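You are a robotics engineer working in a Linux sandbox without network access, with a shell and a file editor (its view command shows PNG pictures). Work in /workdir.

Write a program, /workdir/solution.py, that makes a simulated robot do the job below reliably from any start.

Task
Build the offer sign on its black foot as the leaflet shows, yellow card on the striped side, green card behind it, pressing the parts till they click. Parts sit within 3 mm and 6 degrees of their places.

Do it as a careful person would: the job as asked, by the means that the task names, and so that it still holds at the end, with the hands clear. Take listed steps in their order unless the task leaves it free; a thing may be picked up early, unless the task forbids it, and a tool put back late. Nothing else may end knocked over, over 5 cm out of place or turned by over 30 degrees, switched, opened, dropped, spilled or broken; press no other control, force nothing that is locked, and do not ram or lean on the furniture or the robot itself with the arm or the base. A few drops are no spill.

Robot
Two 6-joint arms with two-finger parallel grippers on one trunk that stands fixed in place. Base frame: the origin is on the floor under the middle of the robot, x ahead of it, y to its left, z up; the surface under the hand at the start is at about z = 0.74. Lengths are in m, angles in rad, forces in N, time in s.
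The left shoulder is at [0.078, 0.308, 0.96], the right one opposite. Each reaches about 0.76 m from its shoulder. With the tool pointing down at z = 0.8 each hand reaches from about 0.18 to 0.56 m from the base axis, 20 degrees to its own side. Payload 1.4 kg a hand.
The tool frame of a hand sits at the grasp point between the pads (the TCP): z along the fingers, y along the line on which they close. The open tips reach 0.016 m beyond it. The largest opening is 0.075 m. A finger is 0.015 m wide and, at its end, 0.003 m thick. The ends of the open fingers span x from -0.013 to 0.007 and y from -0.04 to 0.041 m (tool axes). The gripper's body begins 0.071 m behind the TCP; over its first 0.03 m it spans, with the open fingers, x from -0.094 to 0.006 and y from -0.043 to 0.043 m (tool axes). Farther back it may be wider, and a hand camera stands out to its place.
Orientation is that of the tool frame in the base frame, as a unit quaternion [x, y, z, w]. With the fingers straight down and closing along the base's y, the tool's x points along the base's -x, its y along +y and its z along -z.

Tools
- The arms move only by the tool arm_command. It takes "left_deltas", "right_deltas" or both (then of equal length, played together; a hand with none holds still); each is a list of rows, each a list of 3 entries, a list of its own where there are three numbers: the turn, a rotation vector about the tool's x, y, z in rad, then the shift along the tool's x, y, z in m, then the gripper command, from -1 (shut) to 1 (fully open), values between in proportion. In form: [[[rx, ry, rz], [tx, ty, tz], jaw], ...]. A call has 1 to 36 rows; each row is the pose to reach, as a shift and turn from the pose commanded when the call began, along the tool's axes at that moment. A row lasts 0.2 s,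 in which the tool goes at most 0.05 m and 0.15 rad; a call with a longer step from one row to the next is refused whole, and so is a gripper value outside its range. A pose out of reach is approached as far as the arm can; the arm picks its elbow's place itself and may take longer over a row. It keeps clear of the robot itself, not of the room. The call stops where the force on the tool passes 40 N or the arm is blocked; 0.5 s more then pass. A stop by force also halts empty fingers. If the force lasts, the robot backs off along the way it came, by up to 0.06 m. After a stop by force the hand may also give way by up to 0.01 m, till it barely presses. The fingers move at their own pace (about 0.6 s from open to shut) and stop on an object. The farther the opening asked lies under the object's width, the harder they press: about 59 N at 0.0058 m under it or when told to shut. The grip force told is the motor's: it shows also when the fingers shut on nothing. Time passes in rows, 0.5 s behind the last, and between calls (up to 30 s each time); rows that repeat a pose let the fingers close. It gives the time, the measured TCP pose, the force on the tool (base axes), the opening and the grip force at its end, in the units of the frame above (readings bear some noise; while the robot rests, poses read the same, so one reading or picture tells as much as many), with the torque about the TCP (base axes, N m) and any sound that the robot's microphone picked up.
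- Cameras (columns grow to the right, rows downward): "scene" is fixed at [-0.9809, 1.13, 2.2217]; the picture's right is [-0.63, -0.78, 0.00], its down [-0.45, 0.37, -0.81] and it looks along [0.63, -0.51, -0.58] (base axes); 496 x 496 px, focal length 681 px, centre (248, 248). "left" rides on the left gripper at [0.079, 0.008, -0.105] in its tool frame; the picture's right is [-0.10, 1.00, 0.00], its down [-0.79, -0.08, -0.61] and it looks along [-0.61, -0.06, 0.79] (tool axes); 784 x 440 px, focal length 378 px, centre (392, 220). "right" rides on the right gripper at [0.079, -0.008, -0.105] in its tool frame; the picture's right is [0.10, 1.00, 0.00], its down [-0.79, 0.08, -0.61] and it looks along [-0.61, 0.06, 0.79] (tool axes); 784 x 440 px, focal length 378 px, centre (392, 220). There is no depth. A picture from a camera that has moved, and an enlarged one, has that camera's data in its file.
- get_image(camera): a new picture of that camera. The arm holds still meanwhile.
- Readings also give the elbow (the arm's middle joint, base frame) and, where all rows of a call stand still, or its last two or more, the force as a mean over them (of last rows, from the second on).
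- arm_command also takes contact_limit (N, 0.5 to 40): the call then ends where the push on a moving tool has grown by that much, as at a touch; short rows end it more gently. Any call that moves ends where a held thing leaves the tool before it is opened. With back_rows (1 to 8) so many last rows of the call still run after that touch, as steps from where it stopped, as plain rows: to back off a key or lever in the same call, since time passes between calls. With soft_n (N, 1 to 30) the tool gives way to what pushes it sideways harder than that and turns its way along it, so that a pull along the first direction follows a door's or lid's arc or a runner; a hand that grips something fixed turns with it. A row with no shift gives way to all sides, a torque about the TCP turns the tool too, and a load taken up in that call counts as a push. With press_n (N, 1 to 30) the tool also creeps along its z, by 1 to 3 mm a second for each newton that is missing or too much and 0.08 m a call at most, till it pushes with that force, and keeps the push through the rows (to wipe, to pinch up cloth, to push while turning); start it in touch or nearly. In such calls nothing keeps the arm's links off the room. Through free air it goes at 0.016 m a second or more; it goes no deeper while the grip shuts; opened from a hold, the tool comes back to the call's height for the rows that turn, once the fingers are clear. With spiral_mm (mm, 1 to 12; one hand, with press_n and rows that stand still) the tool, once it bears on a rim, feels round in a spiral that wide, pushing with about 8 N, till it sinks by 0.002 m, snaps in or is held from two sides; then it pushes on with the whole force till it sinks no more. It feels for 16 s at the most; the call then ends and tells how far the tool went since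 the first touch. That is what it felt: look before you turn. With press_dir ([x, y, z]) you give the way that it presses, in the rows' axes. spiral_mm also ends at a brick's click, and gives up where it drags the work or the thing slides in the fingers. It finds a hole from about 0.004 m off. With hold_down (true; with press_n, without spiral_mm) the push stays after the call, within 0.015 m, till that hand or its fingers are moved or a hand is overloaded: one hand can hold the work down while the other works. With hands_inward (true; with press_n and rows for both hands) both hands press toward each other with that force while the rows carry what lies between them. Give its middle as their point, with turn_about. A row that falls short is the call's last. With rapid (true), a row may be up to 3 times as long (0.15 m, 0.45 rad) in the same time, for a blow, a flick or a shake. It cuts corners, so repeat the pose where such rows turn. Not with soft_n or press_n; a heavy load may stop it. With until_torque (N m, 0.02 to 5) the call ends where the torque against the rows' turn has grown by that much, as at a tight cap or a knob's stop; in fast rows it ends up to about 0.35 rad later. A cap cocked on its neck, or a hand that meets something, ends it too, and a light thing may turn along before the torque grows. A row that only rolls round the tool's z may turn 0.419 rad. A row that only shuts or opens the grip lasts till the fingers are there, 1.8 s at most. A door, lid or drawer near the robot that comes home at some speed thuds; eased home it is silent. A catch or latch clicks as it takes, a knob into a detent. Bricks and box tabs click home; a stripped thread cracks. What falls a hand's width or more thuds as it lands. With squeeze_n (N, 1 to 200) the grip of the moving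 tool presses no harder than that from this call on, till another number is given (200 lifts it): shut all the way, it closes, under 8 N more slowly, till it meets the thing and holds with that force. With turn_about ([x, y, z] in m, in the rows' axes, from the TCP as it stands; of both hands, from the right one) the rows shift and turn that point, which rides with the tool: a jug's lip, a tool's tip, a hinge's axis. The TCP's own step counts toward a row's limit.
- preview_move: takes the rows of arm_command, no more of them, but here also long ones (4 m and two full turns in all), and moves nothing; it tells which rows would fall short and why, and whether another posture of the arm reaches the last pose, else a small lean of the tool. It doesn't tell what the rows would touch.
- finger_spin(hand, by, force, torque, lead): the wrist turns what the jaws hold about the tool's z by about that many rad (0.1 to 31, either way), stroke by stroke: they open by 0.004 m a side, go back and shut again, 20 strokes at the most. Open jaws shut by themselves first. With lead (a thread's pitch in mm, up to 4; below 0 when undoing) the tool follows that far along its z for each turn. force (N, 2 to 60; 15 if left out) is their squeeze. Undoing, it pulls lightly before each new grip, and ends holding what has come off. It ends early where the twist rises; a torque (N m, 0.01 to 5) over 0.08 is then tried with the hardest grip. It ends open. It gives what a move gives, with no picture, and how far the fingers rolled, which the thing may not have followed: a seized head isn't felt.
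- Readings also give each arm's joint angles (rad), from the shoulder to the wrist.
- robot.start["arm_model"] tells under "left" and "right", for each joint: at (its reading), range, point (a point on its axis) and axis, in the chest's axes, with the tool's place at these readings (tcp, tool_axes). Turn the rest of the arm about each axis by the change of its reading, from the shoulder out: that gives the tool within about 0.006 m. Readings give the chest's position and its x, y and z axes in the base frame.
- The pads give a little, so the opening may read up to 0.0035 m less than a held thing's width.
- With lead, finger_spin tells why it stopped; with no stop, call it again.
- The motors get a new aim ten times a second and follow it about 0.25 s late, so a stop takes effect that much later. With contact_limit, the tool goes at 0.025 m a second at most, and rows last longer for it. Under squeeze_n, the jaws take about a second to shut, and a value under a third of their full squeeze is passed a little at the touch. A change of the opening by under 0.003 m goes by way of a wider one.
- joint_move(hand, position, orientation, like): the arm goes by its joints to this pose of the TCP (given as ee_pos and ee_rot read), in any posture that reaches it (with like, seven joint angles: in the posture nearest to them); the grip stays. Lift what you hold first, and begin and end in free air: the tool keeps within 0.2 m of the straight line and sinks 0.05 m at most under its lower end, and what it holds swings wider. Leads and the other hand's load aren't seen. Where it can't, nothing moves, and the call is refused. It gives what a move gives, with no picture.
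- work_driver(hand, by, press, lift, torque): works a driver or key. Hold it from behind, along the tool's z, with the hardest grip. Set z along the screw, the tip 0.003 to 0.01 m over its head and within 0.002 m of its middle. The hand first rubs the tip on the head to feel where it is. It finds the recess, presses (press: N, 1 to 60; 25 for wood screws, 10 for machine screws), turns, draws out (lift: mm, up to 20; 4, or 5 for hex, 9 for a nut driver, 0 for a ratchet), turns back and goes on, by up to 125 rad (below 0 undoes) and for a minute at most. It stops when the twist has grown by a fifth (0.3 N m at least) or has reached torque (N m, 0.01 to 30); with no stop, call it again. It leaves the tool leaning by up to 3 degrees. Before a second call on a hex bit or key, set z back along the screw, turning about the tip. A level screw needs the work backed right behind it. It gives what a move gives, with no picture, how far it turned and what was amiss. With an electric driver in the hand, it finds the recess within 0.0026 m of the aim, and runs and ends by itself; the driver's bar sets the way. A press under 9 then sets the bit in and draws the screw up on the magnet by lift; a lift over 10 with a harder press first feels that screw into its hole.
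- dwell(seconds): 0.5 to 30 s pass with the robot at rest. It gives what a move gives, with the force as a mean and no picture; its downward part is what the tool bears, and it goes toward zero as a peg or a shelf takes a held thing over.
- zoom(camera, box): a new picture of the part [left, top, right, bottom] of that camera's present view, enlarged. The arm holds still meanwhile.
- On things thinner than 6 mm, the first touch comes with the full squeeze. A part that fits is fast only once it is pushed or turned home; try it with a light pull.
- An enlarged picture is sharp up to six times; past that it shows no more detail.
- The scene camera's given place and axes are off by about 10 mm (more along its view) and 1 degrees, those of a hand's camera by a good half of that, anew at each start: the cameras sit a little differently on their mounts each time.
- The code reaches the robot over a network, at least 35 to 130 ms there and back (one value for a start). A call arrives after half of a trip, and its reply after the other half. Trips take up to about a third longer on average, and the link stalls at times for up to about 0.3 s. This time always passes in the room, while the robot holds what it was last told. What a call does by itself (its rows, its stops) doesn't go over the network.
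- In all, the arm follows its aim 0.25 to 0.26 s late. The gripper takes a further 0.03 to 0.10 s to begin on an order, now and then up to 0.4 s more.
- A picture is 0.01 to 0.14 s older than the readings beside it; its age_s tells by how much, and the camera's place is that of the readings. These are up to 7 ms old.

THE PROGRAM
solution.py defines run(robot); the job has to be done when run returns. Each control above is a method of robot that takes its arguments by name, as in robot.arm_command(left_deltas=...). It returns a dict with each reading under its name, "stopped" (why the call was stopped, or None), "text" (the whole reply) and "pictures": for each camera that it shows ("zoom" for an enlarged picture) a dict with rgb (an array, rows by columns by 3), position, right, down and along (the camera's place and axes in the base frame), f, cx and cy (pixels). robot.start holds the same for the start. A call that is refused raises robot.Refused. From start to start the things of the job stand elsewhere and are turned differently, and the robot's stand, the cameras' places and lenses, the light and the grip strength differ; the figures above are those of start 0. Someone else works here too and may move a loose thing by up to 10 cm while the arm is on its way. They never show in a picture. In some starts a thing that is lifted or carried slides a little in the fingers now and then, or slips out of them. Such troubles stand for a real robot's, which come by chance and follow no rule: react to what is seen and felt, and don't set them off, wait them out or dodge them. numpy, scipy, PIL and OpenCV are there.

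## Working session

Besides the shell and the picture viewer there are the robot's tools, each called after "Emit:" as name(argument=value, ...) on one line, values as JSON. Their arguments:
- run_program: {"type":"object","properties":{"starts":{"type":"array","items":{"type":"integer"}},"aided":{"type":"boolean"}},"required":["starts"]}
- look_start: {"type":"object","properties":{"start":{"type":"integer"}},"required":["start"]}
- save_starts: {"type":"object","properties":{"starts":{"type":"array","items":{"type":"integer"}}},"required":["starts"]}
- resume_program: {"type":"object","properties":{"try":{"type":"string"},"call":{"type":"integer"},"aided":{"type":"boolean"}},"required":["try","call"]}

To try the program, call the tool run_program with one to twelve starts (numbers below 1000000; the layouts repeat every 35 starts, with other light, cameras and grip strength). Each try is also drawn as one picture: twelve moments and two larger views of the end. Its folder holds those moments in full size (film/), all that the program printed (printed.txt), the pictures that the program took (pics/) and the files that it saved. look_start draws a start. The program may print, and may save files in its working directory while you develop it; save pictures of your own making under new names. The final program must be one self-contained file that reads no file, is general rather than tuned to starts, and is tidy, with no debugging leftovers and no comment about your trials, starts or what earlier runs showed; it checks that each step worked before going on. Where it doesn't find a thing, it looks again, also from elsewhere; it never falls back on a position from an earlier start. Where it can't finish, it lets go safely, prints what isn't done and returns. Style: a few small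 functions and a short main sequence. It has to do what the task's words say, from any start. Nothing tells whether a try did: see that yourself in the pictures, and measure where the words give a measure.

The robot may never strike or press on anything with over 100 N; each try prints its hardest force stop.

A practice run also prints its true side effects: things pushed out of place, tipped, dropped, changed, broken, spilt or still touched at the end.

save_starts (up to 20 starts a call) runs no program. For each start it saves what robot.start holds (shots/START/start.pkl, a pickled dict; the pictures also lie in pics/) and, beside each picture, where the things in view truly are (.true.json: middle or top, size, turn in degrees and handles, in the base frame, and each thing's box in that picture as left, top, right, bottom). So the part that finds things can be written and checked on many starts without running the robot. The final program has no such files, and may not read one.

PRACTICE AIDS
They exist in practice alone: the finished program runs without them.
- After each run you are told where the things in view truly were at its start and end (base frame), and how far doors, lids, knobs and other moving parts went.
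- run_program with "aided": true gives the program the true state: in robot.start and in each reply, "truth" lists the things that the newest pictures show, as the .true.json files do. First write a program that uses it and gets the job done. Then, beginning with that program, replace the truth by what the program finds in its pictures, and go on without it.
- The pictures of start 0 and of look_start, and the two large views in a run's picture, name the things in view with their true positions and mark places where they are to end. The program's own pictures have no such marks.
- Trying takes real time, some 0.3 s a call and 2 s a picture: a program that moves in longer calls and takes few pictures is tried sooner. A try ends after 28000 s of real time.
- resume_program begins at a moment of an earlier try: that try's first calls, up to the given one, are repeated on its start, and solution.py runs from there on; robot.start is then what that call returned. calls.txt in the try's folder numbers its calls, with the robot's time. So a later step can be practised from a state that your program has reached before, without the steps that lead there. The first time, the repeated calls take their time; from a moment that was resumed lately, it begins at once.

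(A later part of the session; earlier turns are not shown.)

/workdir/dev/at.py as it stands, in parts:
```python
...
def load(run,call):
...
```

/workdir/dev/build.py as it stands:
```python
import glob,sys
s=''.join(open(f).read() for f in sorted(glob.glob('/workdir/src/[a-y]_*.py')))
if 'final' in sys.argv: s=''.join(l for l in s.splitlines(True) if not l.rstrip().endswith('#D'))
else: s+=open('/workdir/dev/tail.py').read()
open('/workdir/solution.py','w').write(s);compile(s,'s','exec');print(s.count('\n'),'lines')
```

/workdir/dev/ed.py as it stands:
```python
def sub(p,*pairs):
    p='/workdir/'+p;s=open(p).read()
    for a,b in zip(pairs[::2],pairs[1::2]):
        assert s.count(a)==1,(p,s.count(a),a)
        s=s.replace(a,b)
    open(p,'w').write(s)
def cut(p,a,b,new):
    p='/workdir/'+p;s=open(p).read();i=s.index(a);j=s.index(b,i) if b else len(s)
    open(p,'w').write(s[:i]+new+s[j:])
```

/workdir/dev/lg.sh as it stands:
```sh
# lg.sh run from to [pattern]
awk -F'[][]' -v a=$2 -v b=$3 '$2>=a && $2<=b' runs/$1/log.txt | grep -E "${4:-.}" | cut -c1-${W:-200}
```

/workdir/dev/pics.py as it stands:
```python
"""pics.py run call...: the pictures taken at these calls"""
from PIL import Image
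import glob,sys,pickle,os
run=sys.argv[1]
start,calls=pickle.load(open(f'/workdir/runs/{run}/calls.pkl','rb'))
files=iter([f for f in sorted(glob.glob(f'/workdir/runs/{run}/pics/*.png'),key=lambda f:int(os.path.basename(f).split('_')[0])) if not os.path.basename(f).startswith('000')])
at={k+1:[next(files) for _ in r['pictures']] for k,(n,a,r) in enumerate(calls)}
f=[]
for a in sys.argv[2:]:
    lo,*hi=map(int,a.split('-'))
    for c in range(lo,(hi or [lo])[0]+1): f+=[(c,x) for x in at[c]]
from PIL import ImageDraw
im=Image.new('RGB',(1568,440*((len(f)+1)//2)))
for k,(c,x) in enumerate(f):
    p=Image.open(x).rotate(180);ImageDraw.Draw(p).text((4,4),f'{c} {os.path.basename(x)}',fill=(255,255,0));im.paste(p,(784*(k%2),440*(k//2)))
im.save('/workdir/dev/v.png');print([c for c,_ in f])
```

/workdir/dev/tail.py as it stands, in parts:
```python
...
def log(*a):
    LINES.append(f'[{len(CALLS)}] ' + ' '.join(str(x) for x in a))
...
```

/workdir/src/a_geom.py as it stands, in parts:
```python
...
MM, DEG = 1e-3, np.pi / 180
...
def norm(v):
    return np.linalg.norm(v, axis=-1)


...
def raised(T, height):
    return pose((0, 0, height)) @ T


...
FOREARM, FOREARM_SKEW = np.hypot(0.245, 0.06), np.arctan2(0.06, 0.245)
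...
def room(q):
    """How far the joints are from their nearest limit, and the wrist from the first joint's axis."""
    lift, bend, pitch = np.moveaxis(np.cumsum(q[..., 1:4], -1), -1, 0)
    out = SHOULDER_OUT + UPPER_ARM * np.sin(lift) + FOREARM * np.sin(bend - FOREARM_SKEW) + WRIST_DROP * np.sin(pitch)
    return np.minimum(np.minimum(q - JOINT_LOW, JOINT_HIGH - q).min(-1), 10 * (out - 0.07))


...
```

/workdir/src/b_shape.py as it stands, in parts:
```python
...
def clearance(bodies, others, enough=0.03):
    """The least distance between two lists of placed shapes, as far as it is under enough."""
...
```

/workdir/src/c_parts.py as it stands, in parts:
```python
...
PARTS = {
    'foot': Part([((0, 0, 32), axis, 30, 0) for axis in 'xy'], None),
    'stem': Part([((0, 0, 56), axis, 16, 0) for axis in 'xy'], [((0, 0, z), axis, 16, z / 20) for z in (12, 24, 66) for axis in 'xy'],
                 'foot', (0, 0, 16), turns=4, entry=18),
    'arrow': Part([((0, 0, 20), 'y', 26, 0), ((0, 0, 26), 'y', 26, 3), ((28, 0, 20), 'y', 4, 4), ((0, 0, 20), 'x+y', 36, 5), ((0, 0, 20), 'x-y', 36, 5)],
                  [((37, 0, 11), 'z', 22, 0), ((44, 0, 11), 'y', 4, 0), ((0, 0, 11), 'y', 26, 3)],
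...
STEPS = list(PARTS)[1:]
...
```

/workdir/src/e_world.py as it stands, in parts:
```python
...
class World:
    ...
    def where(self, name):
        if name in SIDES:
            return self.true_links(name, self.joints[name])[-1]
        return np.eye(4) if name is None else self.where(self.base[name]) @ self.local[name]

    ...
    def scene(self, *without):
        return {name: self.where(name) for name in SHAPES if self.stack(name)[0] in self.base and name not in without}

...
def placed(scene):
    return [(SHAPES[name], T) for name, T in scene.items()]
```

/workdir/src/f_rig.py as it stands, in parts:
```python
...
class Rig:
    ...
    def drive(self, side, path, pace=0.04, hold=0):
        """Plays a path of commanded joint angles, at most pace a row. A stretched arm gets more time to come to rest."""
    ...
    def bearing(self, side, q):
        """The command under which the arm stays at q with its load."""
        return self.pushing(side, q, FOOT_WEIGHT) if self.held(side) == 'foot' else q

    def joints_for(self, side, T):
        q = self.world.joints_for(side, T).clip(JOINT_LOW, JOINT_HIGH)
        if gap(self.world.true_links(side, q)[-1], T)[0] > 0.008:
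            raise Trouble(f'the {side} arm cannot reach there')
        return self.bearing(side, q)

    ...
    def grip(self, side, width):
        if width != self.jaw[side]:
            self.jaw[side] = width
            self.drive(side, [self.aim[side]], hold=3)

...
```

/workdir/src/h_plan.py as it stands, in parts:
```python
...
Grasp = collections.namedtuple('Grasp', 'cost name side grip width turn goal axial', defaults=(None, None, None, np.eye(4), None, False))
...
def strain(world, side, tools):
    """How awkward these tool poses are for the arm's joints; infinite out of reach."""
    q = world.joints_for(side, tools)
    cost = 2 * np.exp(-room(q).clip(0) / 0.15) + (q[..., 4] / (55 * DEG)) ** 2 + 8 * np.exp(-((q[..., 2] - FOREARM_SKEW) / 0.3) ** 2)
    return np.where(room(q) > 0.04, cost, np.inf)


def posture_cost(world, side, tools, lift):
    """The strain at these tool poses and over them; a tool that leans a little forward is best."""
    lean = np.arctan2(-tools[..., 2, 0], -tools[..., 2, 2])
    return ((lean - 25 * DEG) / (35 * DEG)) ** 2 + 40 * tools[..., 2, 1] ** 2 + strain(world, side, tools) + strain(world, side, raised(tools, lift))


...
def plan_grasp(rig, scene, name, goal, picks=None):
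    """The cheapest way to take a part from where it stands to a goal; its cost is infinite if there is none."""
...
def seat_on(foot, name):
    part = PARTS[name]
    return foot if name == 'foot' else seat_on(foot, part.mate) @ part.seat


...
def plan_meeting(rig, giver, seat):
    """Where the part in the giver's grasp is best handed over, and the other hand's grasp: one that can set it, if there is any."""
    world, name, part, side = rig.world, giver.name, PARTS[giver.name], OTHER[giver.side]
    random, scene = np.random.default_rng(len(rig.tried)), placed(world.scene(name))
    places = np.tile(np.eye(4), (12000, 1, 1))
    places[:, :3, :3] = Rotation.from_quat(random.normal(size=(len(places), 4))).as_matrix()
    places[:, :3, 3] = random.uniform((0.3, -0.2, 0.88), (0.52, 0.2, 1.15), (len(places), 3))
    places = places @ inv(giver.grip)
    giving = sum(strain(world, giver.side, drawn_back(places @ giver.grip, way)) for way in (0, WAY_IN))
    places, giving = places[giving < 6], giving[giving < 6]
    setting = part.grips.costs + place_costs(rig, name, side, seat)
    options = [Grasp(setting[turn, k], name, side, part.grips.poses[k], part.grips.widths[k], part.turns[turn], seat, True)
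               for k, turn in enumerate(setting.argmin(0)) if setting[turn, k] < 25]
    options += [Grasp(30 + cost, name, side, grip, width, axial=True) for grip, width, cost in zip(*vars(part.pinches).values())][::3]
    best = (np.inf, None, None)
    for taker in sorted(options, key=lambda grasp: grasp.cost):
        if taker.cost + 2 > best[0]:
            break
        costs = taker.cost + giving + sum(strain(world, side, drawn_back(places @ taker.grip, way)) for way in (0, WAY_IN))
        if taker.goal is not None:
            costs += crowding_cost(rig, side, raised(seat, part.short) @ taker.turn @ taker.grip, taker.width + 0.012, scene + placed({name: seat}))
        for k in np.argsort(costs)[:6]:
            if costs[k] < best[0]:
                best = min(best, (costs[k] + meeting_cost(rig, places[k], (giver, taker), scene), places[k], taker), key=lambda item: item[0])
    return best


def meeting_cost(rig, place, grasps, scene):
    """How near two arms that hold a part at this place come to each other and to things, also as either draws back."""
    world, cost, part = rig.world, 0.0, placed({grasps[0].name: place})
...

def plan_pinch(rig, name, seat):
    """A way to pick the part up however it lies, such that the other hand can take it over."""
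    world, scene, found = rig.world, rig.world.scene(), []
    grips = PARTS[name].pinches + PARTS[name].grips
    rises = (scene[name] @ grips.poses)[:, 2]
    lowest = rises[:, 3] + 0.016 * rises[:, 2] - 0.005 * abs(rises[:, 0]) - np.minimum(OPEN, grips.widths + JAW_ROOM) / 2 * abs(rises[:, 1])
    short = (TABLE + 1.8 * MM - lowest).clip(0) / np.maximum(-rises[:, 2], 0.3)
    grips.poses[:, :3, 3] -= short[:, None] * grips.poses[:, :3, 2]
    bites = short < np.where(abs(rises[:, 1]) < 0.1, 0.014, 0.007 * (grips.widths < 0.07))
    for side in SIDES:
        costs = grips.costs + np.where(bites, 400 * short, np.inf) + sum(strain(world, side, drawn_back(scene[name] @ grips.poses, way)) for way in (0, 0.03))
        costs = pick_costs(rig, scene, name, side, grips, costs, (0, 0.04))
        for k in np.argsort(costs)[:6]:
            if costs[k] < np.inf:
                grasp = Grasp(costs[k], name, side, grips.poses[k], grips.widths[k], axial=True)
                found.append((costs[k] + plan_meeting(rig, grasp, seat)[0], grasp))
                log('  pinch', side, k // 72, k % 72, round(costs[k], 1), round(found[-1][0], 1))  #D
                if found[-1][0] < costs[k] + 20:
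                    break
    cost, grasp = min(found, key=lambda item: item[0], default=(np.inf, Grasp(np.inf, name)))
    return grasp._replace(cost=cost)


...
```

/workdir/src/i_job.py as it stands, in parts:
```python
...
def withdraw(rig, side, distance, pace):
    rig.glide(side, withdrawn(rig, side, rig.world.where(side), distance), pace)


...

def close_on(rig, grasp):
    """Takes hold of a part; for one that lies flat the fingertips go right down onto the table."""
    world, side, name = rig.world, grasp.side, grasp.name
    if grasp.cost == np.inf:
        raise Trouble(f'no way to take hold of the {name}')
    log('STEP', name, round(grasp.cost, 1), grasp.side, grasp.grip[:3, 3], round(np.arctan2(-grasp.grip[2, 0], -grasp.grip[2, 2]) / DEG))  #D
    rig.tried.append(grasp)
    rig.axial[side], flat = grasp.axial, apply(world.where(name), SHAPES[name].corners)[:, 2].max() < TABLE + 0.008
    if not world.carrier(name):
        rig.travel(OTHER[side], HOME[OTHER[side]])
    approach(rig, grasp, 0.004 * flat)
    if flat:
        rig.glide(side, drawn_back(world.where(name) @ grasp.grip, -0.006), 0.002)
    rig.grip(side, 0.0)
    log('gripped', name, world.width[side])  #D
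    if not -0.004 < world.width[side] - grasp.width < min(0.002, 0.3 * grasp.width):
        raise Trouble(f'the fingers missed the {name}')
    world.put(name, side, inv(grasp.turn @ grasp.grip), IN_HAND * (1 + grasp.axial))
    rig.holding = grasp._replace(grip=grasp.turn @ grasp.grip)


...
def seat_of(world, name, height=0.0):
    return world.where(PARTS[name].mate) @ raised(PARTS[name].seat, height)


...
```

```bash
cd /workdir; time python3 dev/at.py 060_start243 43 2>&1 | tail -3; grep -n "def room" -A8 src/a_geom.py; grep -n "JOINT_LOW" src/a_geom.py | head -3; cat > /tmp/b.py <<'E'
import sys; sys.path.insert(0,'/workdir/dev')
from at import load
import numpy as np
for call in (43,204):
    G,rig=load('060_start243',call)
    globals().update({k:v for k,v in G.items() if not k.startswith('__')})
    w=rig.world
    name='yellow card'
    sc=w.scene()
    seat=seat_on(sc['foot'],name)
    if call==43:
        g=plan_grasp(rig,w.scene(),name,seat); print(g.cost,g.side,g.grip.round(2))
    for T in (sc[name]@g.grip, raised(sc[name]@g.grip,.03), seat@g.turn@g.grip, raised(seat@g.turn@g.grip,0.097)):
        q=w.joints_for(g.side,T[None])[0]; print(call,q.round(3),room(q), room(w.joints_for(g.side,T)))
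    print(w.error[g.side][:6]/DEG,w.error[g.side][18:])
E
python3 /tmp/b.py
```

```text
130:def room(q):
131-    """How far the joints are from their nearest limit, and the wrist from the first joint's axis."""
132-    lift, bend, pitch = np.moveaxis(np.cumsum(q[..., 1:4], -1), -1, 0)
133-    out = SHOULDER_OUT + UPPER_ARM * np.sin(lift) + FOREARM * np.sin(bend - FOREARM_SKEW) + WRIST_DROP * np.sin(pitch)
134-    return np.minimum(np.minimum(q - JOINT_LOW, JOINT_HIGH - q).min(-1), 10 * (out - 0.07))
135-
136-
137-def links(side, q):
138-    """The frames of the six links, each at its joint, and the tool's."""
106:JOINT_LOW, JOINT_HIGH = np.array([-2.0, -1.3, 0.4, -1.535, -1.535, -2.059]), np.array([2.0, 2.0, 3.0, 1.535, 1.535, 2.059])
134:    return np.minimum(np.minimum(q - JOINT_LOW, JOINT_HIGH - q).min(-1), 10 * (out - 0.07))
3.3964115963539614 right [[ 0.77 -0.   -0.64  0.  ]
 [-0.   -1.    0.    0.  ]
 [-0.64  0.   -0.77  0.08]
 [ 0.    0.    0.    1.  ]]
43 [0.977 1.049 0.969 0.532 0.381 0.457] 0.568843896588715 0.5669883961309737
43 [0.977 1.02  0.903 0.627 0.381 0.457] 0.5034792911224614 0.5014819993859158
43 [0.8   0.4   1.643 0.426 0.162 0.205] 1.1085223430356446 1.10889007960356
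43 [0.8   0.382 1.282 0.806 0.162 0.205] 0.7285724348426383 0.7289429790752088
[ 0.486 -0.279 -0.304 -1.404  0.019 -0.59 ] [-0.001 -0.003  0.002]
204 [0.977 1.052 0.96  0.536 0.384 0.458] 0.5598423529959315 0.5589020390940237
204 [0.977 1.023 0.894 0.63  0.384 0.458] 0.494247427150619 0.49324052036745103
204 [0.795 0.401 1.642 0.428 0.164 0.206] 1.107235798542531 1.1074443843734239
204 [0.795 0.382 1.282 0.807 0.164 0.206] 0.7277228100194151 0.7279319066522199
[ 0.106  0.005 -0.417 -1.08   0.221 -0.947] [-0.002 -0.004  0.003]
real	1m42.617s
user	1m41.997s
sys	0m1.547s
```

```bash
cd /workdir; cat > /tmp/b.py <<'E'
import sys; sys.path.insert(0,'/workdir/dev')
from at import load
import numpy as np
for call in (43,204):
    G,rig=load('060_start243',call)
    globals().update({k:v for k,v in G.items() if not k.startswith('__')})
    w=rig.world
    name='yellow card'
    sc=w.scene()
    if call==43:
        for n in STEPS[:4]: sc[n]=seat_on(sc['foot'],n)
    print({k:(T[:3,3].round(4),round(np.degrees(np.arctan2(T[1,0],T[0,0])),1)) for k,T in sc.items()})
    seat=seat_on(sc['foot'],name)
    g=plan_grasp(rig,sc,name,seat); print(g.cost,g.side)
    grips=PARTS[name].grips
    c=grips.costs + posture_cost(rig.world, 'right', sc[name] @ grips.poses, 0.03)
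    rows=[]
    for k in np.flatnonzero(c<30):
        tool=sc[name]@grips.poses[k]
        arm=w.arm('right',w.joints_for('right',tool),0.024)
        rows.append((k,c[k],clearance(arm[:2],placed(sc))*1e3,(clearance(arm[2:],placed(sc)+rig.room)-0.002)*1e3))
    rows.sort(key=lambda r:-r[3])
    print(np.round(rows[:6],1))
E
python3 /tmp/b.py
```

```text
{'foot': (array([0.385, 0.059, 0.74 ]), np.float64(-119.0)), 'stem': (array([0.385, 0.059, 0.756]), np.float64(-119.0)), 'arrow': (array([0.385, 0.059, 0.774]), np.float64(-119.0)), 'frame': (array([0.385, 0.059, 0.831]), np.float64(-119.0)), 'green card': (array([0.388, 0.057, 0.855]), np.float64(-119.0)), 'yellow card': (array([0.349, 0.218, 0.746]), np.float64(-90.3)), 'rail': (array([0.277, 0.07 , 0.74 ]), np.float64(72.4)), 'star': (array([ 0.234, -0.173,  0.74 ]), np.float64(99.7)), 'block': (array([0.363, 0.218, 0.74 ]), np.float64(-90.2))}
11.107330483264391 left
[[80.   3.3  9.8 -1.6]
 [83.   2.3  9.8 -1.7]
 [82.   2.   9.8 -2.3]
 [35.   2.9  9.9 -3. ]
 [85.   3.1  9.8 -3.4]
 [81.   1.9  9.8 -3.4]]
{'foot': (array([0.385, 0.056, 0.739]), np.float64(-119.7)), 'stem': (array([0.385, 0.056, 0.755]), np.float64(-120.1)), 'arrow': (array([0.385, 0.056, 0.773]), np.float64(-119.8)), 'frame': (array([0.386, 0.057, 0.83 ]), np.float64(-120.3)), 'green card': (array([0.389, 0.055, 0.855]), np.float64(-120.3)), 'yellow card': (array([0.352, 0.216, 0.746]), np.float64(-91.0)), 'rail': (array([0.278, 0.069, 0.74 ]), np.float64(71.7)), 'star': (array([ 0.231, -0.174,  0.741]), np.float64(98.9)), 'block': (array([0.366, 0.216, 0.74 ]), np.float64(-91.0))}
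inf None
[[83.   2.4  9.8 -1.5]
 [80.   3.7  9.8 -2. ]
 [82.   2.1  9.8 -2.2]
 [35.   3.4  9.9 -3. ]
 [84.   2.7  9.8 -3.4]
 [85.   3.1  9.8 -3.6]]
```

```bash
cd /workdir; cat > /tmp/b.py <<'E'
import sys; sys.path.insert(0,'/workdir/dev')
from at import load
import numpy as np
for call in (43,204):
    G,rig=load('060_start243',call)
    globals().update({k:v for k,v in G.items() if not k.startswith('__')})
    w=rig.world
    name='yellow card'
    sc=w.scene()
    if call==43:
        for n in STEPS[:4]: sc[n]=seat_on(sc['foot'],n)
    seat=seat_on(sc['foot'],name) if call==43 else seat_of(w,name)
    if call==43: g=plan_grasp(rig,sc,name,seat); print(g.cost,g.side)
    for T in (sc[name]@g.grip, raised(sc[name]@g.grip,.03), seat@g.turn@g.grip, raised(seat@g.turn@g.grip,0.097)):
        q=w.joints_for(g.side,T[None])[0]; print(call,q.round(3),room(q), room(w.joints_for(g.side,T)), strain(w,g.side,T[None]))
E
python3 /tmp/b.py
```

```text
11.107330483264391 left
43 [ 0.085  0.392  2.223  0.548 -0.546  1.426] 0.6333568790883206 0.6333568790883206 [0.352]
43 [ 0.085  0.308  2.187  0.669 -0.546  1.426] 0.6333568790883206 0.6333568790883206 [0.352]
43 [-0.377  0.518  1.522  1.115 -0.547  1.38 ] 0.41995314315732535 0.4107666241241499 [0.446]
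43 [-0.377  0.498  1.166  1.492 -0.547  1.38 ] 0.04330534929626828 0.03411990834471723 [1.824]
204 [ 0.074  0.398  2.217  0.562 -0.538  1.439] 0.6200102101585718 0.6200102101585718 [0.346]
204 [ 0.074  0.314  2.18   0.681 -0.538  1.439] 0.6200102101585718 0.6200102101585718 [0.346]
204 [-0.385  0.529  1.512  1.133 -0.545  1.377] 0.4024256769446264 0.39382098921355424 [0.459]
204 [-0.385  0.508  1.156  1.509 -0.545  1.377] 0.025959606632621313 0.017355816281962477 [inf]
```

```bash
cd /workdir; W=150 sh dev/lg.sh 060_start243 214 246 | grep -v "TEXT None\|path"; python3 dev/pics.py 060_start243 223-225 241-242
```

```text
[214]     fit l f481 block q0.79 sh0.83 n255 su1 e2.18
[214]     fit l f481 yellow card q0.57 sh0.81 n229 su1 e2.18
[214]     fit l f481 yellow card q0.64 sh0.81 n227 su15 e2.18
[214]     settle [-0.47 -0.48  0.12] 0.34
[215] gripped yellow card 0.0009
[218]     fit l f563 yellow card q0.64 sh0.49 n163 su1 e2.14
[218]     fit r f2145 yellow card q0.68 sh0.94 n243 su12 e1.73
[218] NOTE meeting 31.8 [ 0.546 -0.121  1.155]
[221]     fit l f574 yellow card q0.46 sh0.48 n163 su2 e1.94
[221]     fit l f574 yellow card q0.57 sh0.48 n164 su7 e1.94
[221] STEP yellow card 30.1 right [-0.053  0.     0.008] -90
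[224]     fit r f923 yellow card q0.51 sh0.70 n239 su6 e1.76
[224]     fit r f923 yellow card q0.54 sh0.80 n268 su1 e1.76
[225]     fit l f574 yellow card q0.46 sh0.49 n164 su2 e1.94
[225]     fit l f574 yellow card q0.58 sh0.48 n164 su7 e1.94
[225] TROUBLE yellow card the yellow card is not where it was
[227]     fit l f574 yellow card q0.57 sh0.48 n163 su7 e1.94
[227]     fit r f923 yellow card q0.66 sh0.79 n272 su34 e1.76
[227]     fit r f923 yellow card q0.52 sh0.82 n262 su1 e1.76
[227]     fit l f574 yellow card q0.58 sh0.48 n165 su4 e1.94
[231]     fit r f378 block q0.69 sh1.00 n166 su3 e1.60
[231]     hue foot 0.73 0.87 0.3
[231]     hue foot 0.74 0.83 0.32
[231]     hue foot 0.72 0.87 0.28
[231]     hue foot 0.41 0.87 0.5
[231]     hue foot 0.3 0.88 0.26
[231]   patch foot 24 [0.357 0.102 0.74 ] (np.float64(0.73), 0.87)
[231]     hue foot 0.73 0.88 0.31
[231]     hue foot 0.67 0.96 0.26
[231]     hue foot 0.68 0.88 0.23
[231]   patch foot 125 [ 0.295 -0.034  0.739] (np.float64(0.73), 0.88)
[232]     hue foot 0.76 0.85 0.32
[232]     hue foot 0.76 0.87 0.32
[232]     hue foot 0.73 0.87 0.31
[232]     hue foot 0.76 0.84 0.33
[232]     hue foot 0.27 0.79 0.03
[232]   close foot 24 (np.float64(0.76), 0.87)
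[232]     fit r f1032 foot q0.76 sh0.87 n406 su1 e1.60
[234]     fit l f378 foot q0.71 sh0.81 n136 su0 e1.60
[234]     fit l f378 arrow q0.70 sh0.94 n60 su3 e1.60
[236] NOTE meeting 31.8 [ 0.419 -0.222  1.146]
[239]     fit l f563 yellow card q0.54 sh0.48 n155 su1 e1.90
[239]     fit l f563 yellow card q0.65 sh0.52 n171 su11 e1.90
[239]   shifted yellow card
[239] STEP yellow card 30.1 right [-0.053  0.     0.008] -90
[242]     fit r f933 yellow card q0.68 sh0.66 n221 su66 e1.71
[242]     fit r f933 yellow card q0.71 sh0.69 n238 su14 e1.71
[242]   shifted yellow card
[242] TROUBLE yellow card the yellow card is not where it was
[244]     fit l f561 yellow card q0.67 sh0.48 n156 su16 e1.90
[244]     fit r f989 yellow card q0.27 sh0.71 n252 su2 e1.71
[244]     fit r f989 yellow card q0.79 sh0.64 n156 su0 e1.71
[244]     fit l f561 yellow card q0.50 sh0.50 n167 su7 e1.90
[244]   shifted yellow card
[246]     hue foot 0.7 0.8 0.14
[246]     hue foot 0.69 0.78 0.14
[246]   patch foot 24 [0.388 0.125 0.74 ] None
[246]     hue foot 0.44 0.84 0.5
[246]     hue foot 0.72 0.8 0.19
[246]     hue foot 0.44 0.9 0.0
[246]     hue foot 0.7 0.73 0.11
[246]     hue foot 0.69 0.83 0.16
[246]   patch foot 125 [ 0.296 -0.034  0.74 ] (np.float64(0.72), 0.8)
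[224, 225, 242]
```

View /workdir/dev/v.png

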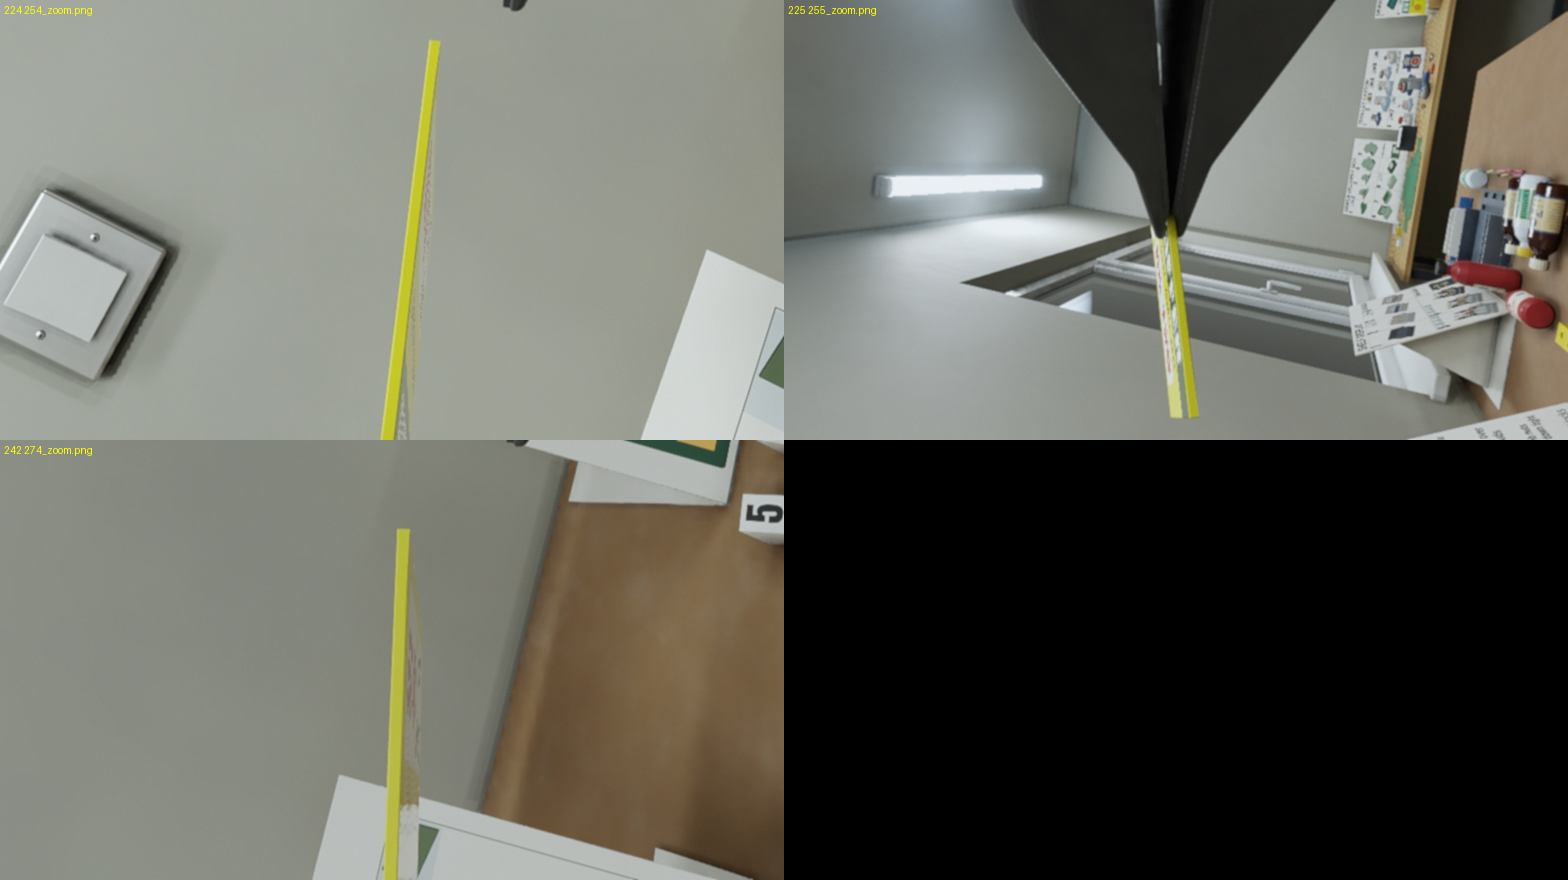

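```bash
cd /workdir; mkdir -p dev/old/src_c12; cp src/*.py dev/old/src_c12/; cat > /tmp/e.py <<'E'
from ed import *
sub('src/h_plan.py',
"    cost = 2 * np.exp(-room(q).clip(0) / 0.15) + (q[..., 4] / (55 * DEG)) ** 2 + 8 * np.exp(-((q[..., 2] - FOREARM_SKEW) / 0.3) ** 2)\n    return np.where(room(q) > 0.04, cost, np.inf)",
"    spare, bend = room(q).clip(0), q[..., 2] - FOREARM_SKEW\n    cost = 2 * np.exp(-spare / 0.15) + 40 * np.exp(-spare / 0.02) + (q[..., 4] / (55 * DEG)) ** 2 + 8 * np.exp(-(bend / 0.3) ** 2)\n    return np.where(spare > 0.04, cost, np.inf)",
"""        for k in np.argsort(costs)[:6]:
            if costs[k] < np.inf:
                grasp = Grasp(costs[k], name, side, grips.poses[k], grips.widths[k], axial=True)
                found.append((costs[k] + plan_meeting(rig, grasp, seat)[0], grasp))
                log('  pinch', side, k // 72, k % 72, round(costs[k], 1), round(found[-1][0], 1))  #D
                if found[-1][0] < costs[k] + 20:
                    break
""",
"""        for k in varied(costs, grips.poses[:, :3, 3], 6):
            grasp = Grasp(costs[k], name, side, grips.poses[k], grips.widths[k], axial=True)
            found.append((costs[k] + plan_meeting(rig, grasp, seat)[0], grasp))
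            log('  pinch', side, k // 72, k % 72, round(costs[k], 1), round(found[-1][0], 1))  #D
            if found[-1][0] < costs[k] + 20:
                break
""",
"def plan_pinch(rig, name, seat):",
'''def varied(costs, points, count):
    """A few of the cheapest choices, not all at the same point."""
    for _ in range(min(count, np.isfinite(costs).sum())):
        yield (k := np.argmin(costs))
        costs = costs + 1.5 * (norm(points - points[k]) < 0.02)
        costs[k] = np.inf


def plan_pinch(rig, name, seat):''')
sub('src/i_job.py',
"""    close_on(rig, grasp)
    withdraw(rig, grasp.side, lift, 0.008)
""",
"""    close_on(rig, grasp)
    if grasp.name == 'foot':
        rig.drive(grasp.side, [rig.bearing(grasp.side, rig.world.joints[grasp.side])], 0.008)
    withdraw(rig, grasp.side, lift, 0.008)
""")
E
PYTHONPATH=dev:$PYTHONPATH python3 /tmp/e.py; python3 dev/build.py; cat > /tmp/b.py <<'E'
import sys; sys.path.insert(0,'/workdir/dev')
from at import load
import numpy as np
G,rig=load('060_start243',43)
m=G['plan_foot'](rig); print('\n'.join(G['LINES']), m and m.goal)
G,rig=load('060_start243',204)
g=G['best_grasp'](rig,'yellow card'); print('\n'.join(G['LINES']), g)
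E
python3 /tmp/b.py; W=150 sh dev/lg.sh 060_start244 140 150 | grep -v "TEXT None\|path"; python3 dev/pics.py 060_start244 144-145
```

```text
2036 lines
[0]   foot stays 40.7
[0]   foot to [0.385 0.045] 165 21.5 39.2
[0]   foot to [0.385 0.03 ] -135 21.7 36.5
[0]   foot to [0.385 0.045] -75 22.1 37.7
[0]   foot to [0.4   0.045] -165 22.3 37.8
[0]   foot to [0.355 0.   ] -120 22.4 37.6
[0]   foot to [0.385 0.045] 105 22.8 38.7 [[-0.707  0.707  0.     0.385]
 [-0.707 -0.707  0.     0.03 ]
 [ 0.     0.     1.     0.74 ]
 [ 0.     0.     0.     1.   ]]
[0]   pinch left 11 10 0.6 32.4
[0]   pinch left 3 0 0.8 32.9
[0]   pinch left 11 51 1.3 33.3
[0]   pinch left 5 0 1.3 33.3
[0]   pinch left 12 38 1.9 33.9
[0]   pinch left 11 9 0.6 32.4 Grasp(cost=np.float64(32.37006458018857), name='yellow card', side='left', grip=array([[-0.94 ,  0.   ,  0.342,  0.   ],
       [ 0.   ,  1.   ,  0.   ,  0.   ],
       [-0.342,  0.   , -0.94 ,  0.078],
       [ 0.   ,  0.   ,  0.   ,  1.   ]]), width=np.float64(0.002), turn=array([[1., 0., 0., 0.],
       [0., 1., 0., 0.],
       [0., 0., 1., 0.],
       [0., 0., 0., 1.]]), goal=None, axial=True)
[145]     fit l f378 foot q0.77 sh0.14 n52 su0 e1.37
[145]     fit r f798 stem q0.50 sh0.23 n33 su9 e1.96
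[145]     fit l f378 frame q0.66 sh0.92 n564 su1 e1.37
[145]     fit r f798 frame q0.67 sh1.00 n857 su11 e1.96
[145]   off frame [ 0.85  0.1   0.15  0.02  0.04 -0.21] [0.18 0.22 0.22 0.2  0.21 0.33]
[145] TROUBLE frame the stem is not seen where it should be
[148]     fit r f378 star q0.73 sh1.00 n64 su1 e1.61
[148]     fit r f378 block q0.64 sh0.91 n120 su1 e1.61
[148]     fit r f378 rail q0.66 sh1.00 n116 su1 e1.61
[148]     hue foot 0.49 0.84 0.05
[148]     hue foot 0.43 0.83 0.03
[148]     hue foot 0.43 0.91 0.03
[148]     hue foot 0.47 0.92 0.1
[148]     hue foot 0.39 0.63 0.18
[148]   patch foot 24 [ 0.685 -0.128  0.74 ] (np.float64(0.39), 0.63)
[148]     hue foot 0.76 0.65 0.59
[148]     hue foot 0.74 0.72 0.59
[148]     hue foot 0.75 0.66 0.57
[148]     hue foot 0.68 0.78 0.55
[148]     hue foot 0.71 0.68 0.53
[148]   patch foot 125 [ 0.369 -0.045  0.739] (np.float64(0.74), 0.72)
[149]     hue foot 0.77 0.65 0.63
[149]     hue foot 0.77 0.64 0.63
[149]     hue foot 0.75 0.66 0.62
[149]     hue foot 0.72 0.72 0.57
[149]     hue foot 0.47 0.8 0.44
[149]   close foot 45 (np.float64(0.77), 0.65)
[149]     fit r f1278 foot q0.77 sh0.65 n325 su0 e1.61
[144, 145]
```

```bash
cd /workdir; cat > /tmp/e.py <<'E'
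from ed import *
sub('src/h_plan.py',
"""        for k in varied(costs, grips.poses[:, :3, 3], 6):
            grasp = Grasp(costs[k], name, side, grips.poses[k], grips.widths[k], axial=True)
            found.append((costs[k] + plan_meeting(rig, grasp, seat)[0], grasp))
            log('  pinch', side, k // 72, k % 72, round(costs[k], 1), round(found[-1][0], 1))  #D
            if found[-1][0] < costs[k] + 20:
                break
""",
"""        for k in np.argsort(costs)[:6]:
            if costs[k] < np.inf:
                grasp = Grasp(costs[k], name, side, grips.poses[k], grips.widths[k], axial=True)
                found.append((costs[k] + plan_meeting(rig, grasp, seat)[0], grasp))
                log('  pinch', side, k // 72, k % 72, round(costs[k], 1), round(found[-1][0], 1))  #D
                if found[-1][0] < costs[k] + 20:
                    break
""",
'''def varied(costs, points, count):
    """A few of the cheapest choices, not all at the same point."""
    for _ in range(min(count, np.isfinite(costs).sum())):
        yield (k := np.argmin(costs))
        costs = costs + 1.5 * (norm(points - points[k]) < 0.02)
        costs[k] = np.inf


def plan_pinch(rig, name, seat):''',"def plan_pinch(rig, name, seat):")
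E
PYTHONPATH=dev:$PYTHONPATH python3 /tmp/e.py; diff -r dev/old/src_c12 src; python3 dev/build.py
```

```text
diff -r dev/old/src_c12/h_plan.py src/h_plan.py
70,71c70,72
<     cost = 2 * np.exp(-room(q).clip(0) / 0.15) + (q[..., 4] / (55 * DEG)) ** 2 + 8 * np.exp(-((q[..., 2] - FOREARM_SKEW) / 0.3) ** 2)
<     return np.where(room(q) > 0.04, cost, np.inf)
---
>     spare, bend = room(q).clip(0), q[..., 2] - FOREARM_SKEW
>     cost = 2 * np.exp(-spare / 0.15) + 40 * np.exp(-spare / 0.02) + (q[..., 4] / (55 * DEG)) ** 2 + 8 * np.exp(-(bend / 0.3) ** 2)
>     return np.where(spare > 0.04, cost, np.inf)
diff -r dev/old/src_c12/i_job.py src/i_job.py
109a110,111
>     if grasp.name == 'foot':
>         rig.drive(grasp.side, [rig.bearing(grasp.side, rig.world.joints[grasp.side])], 0.008)
2029 lines
```

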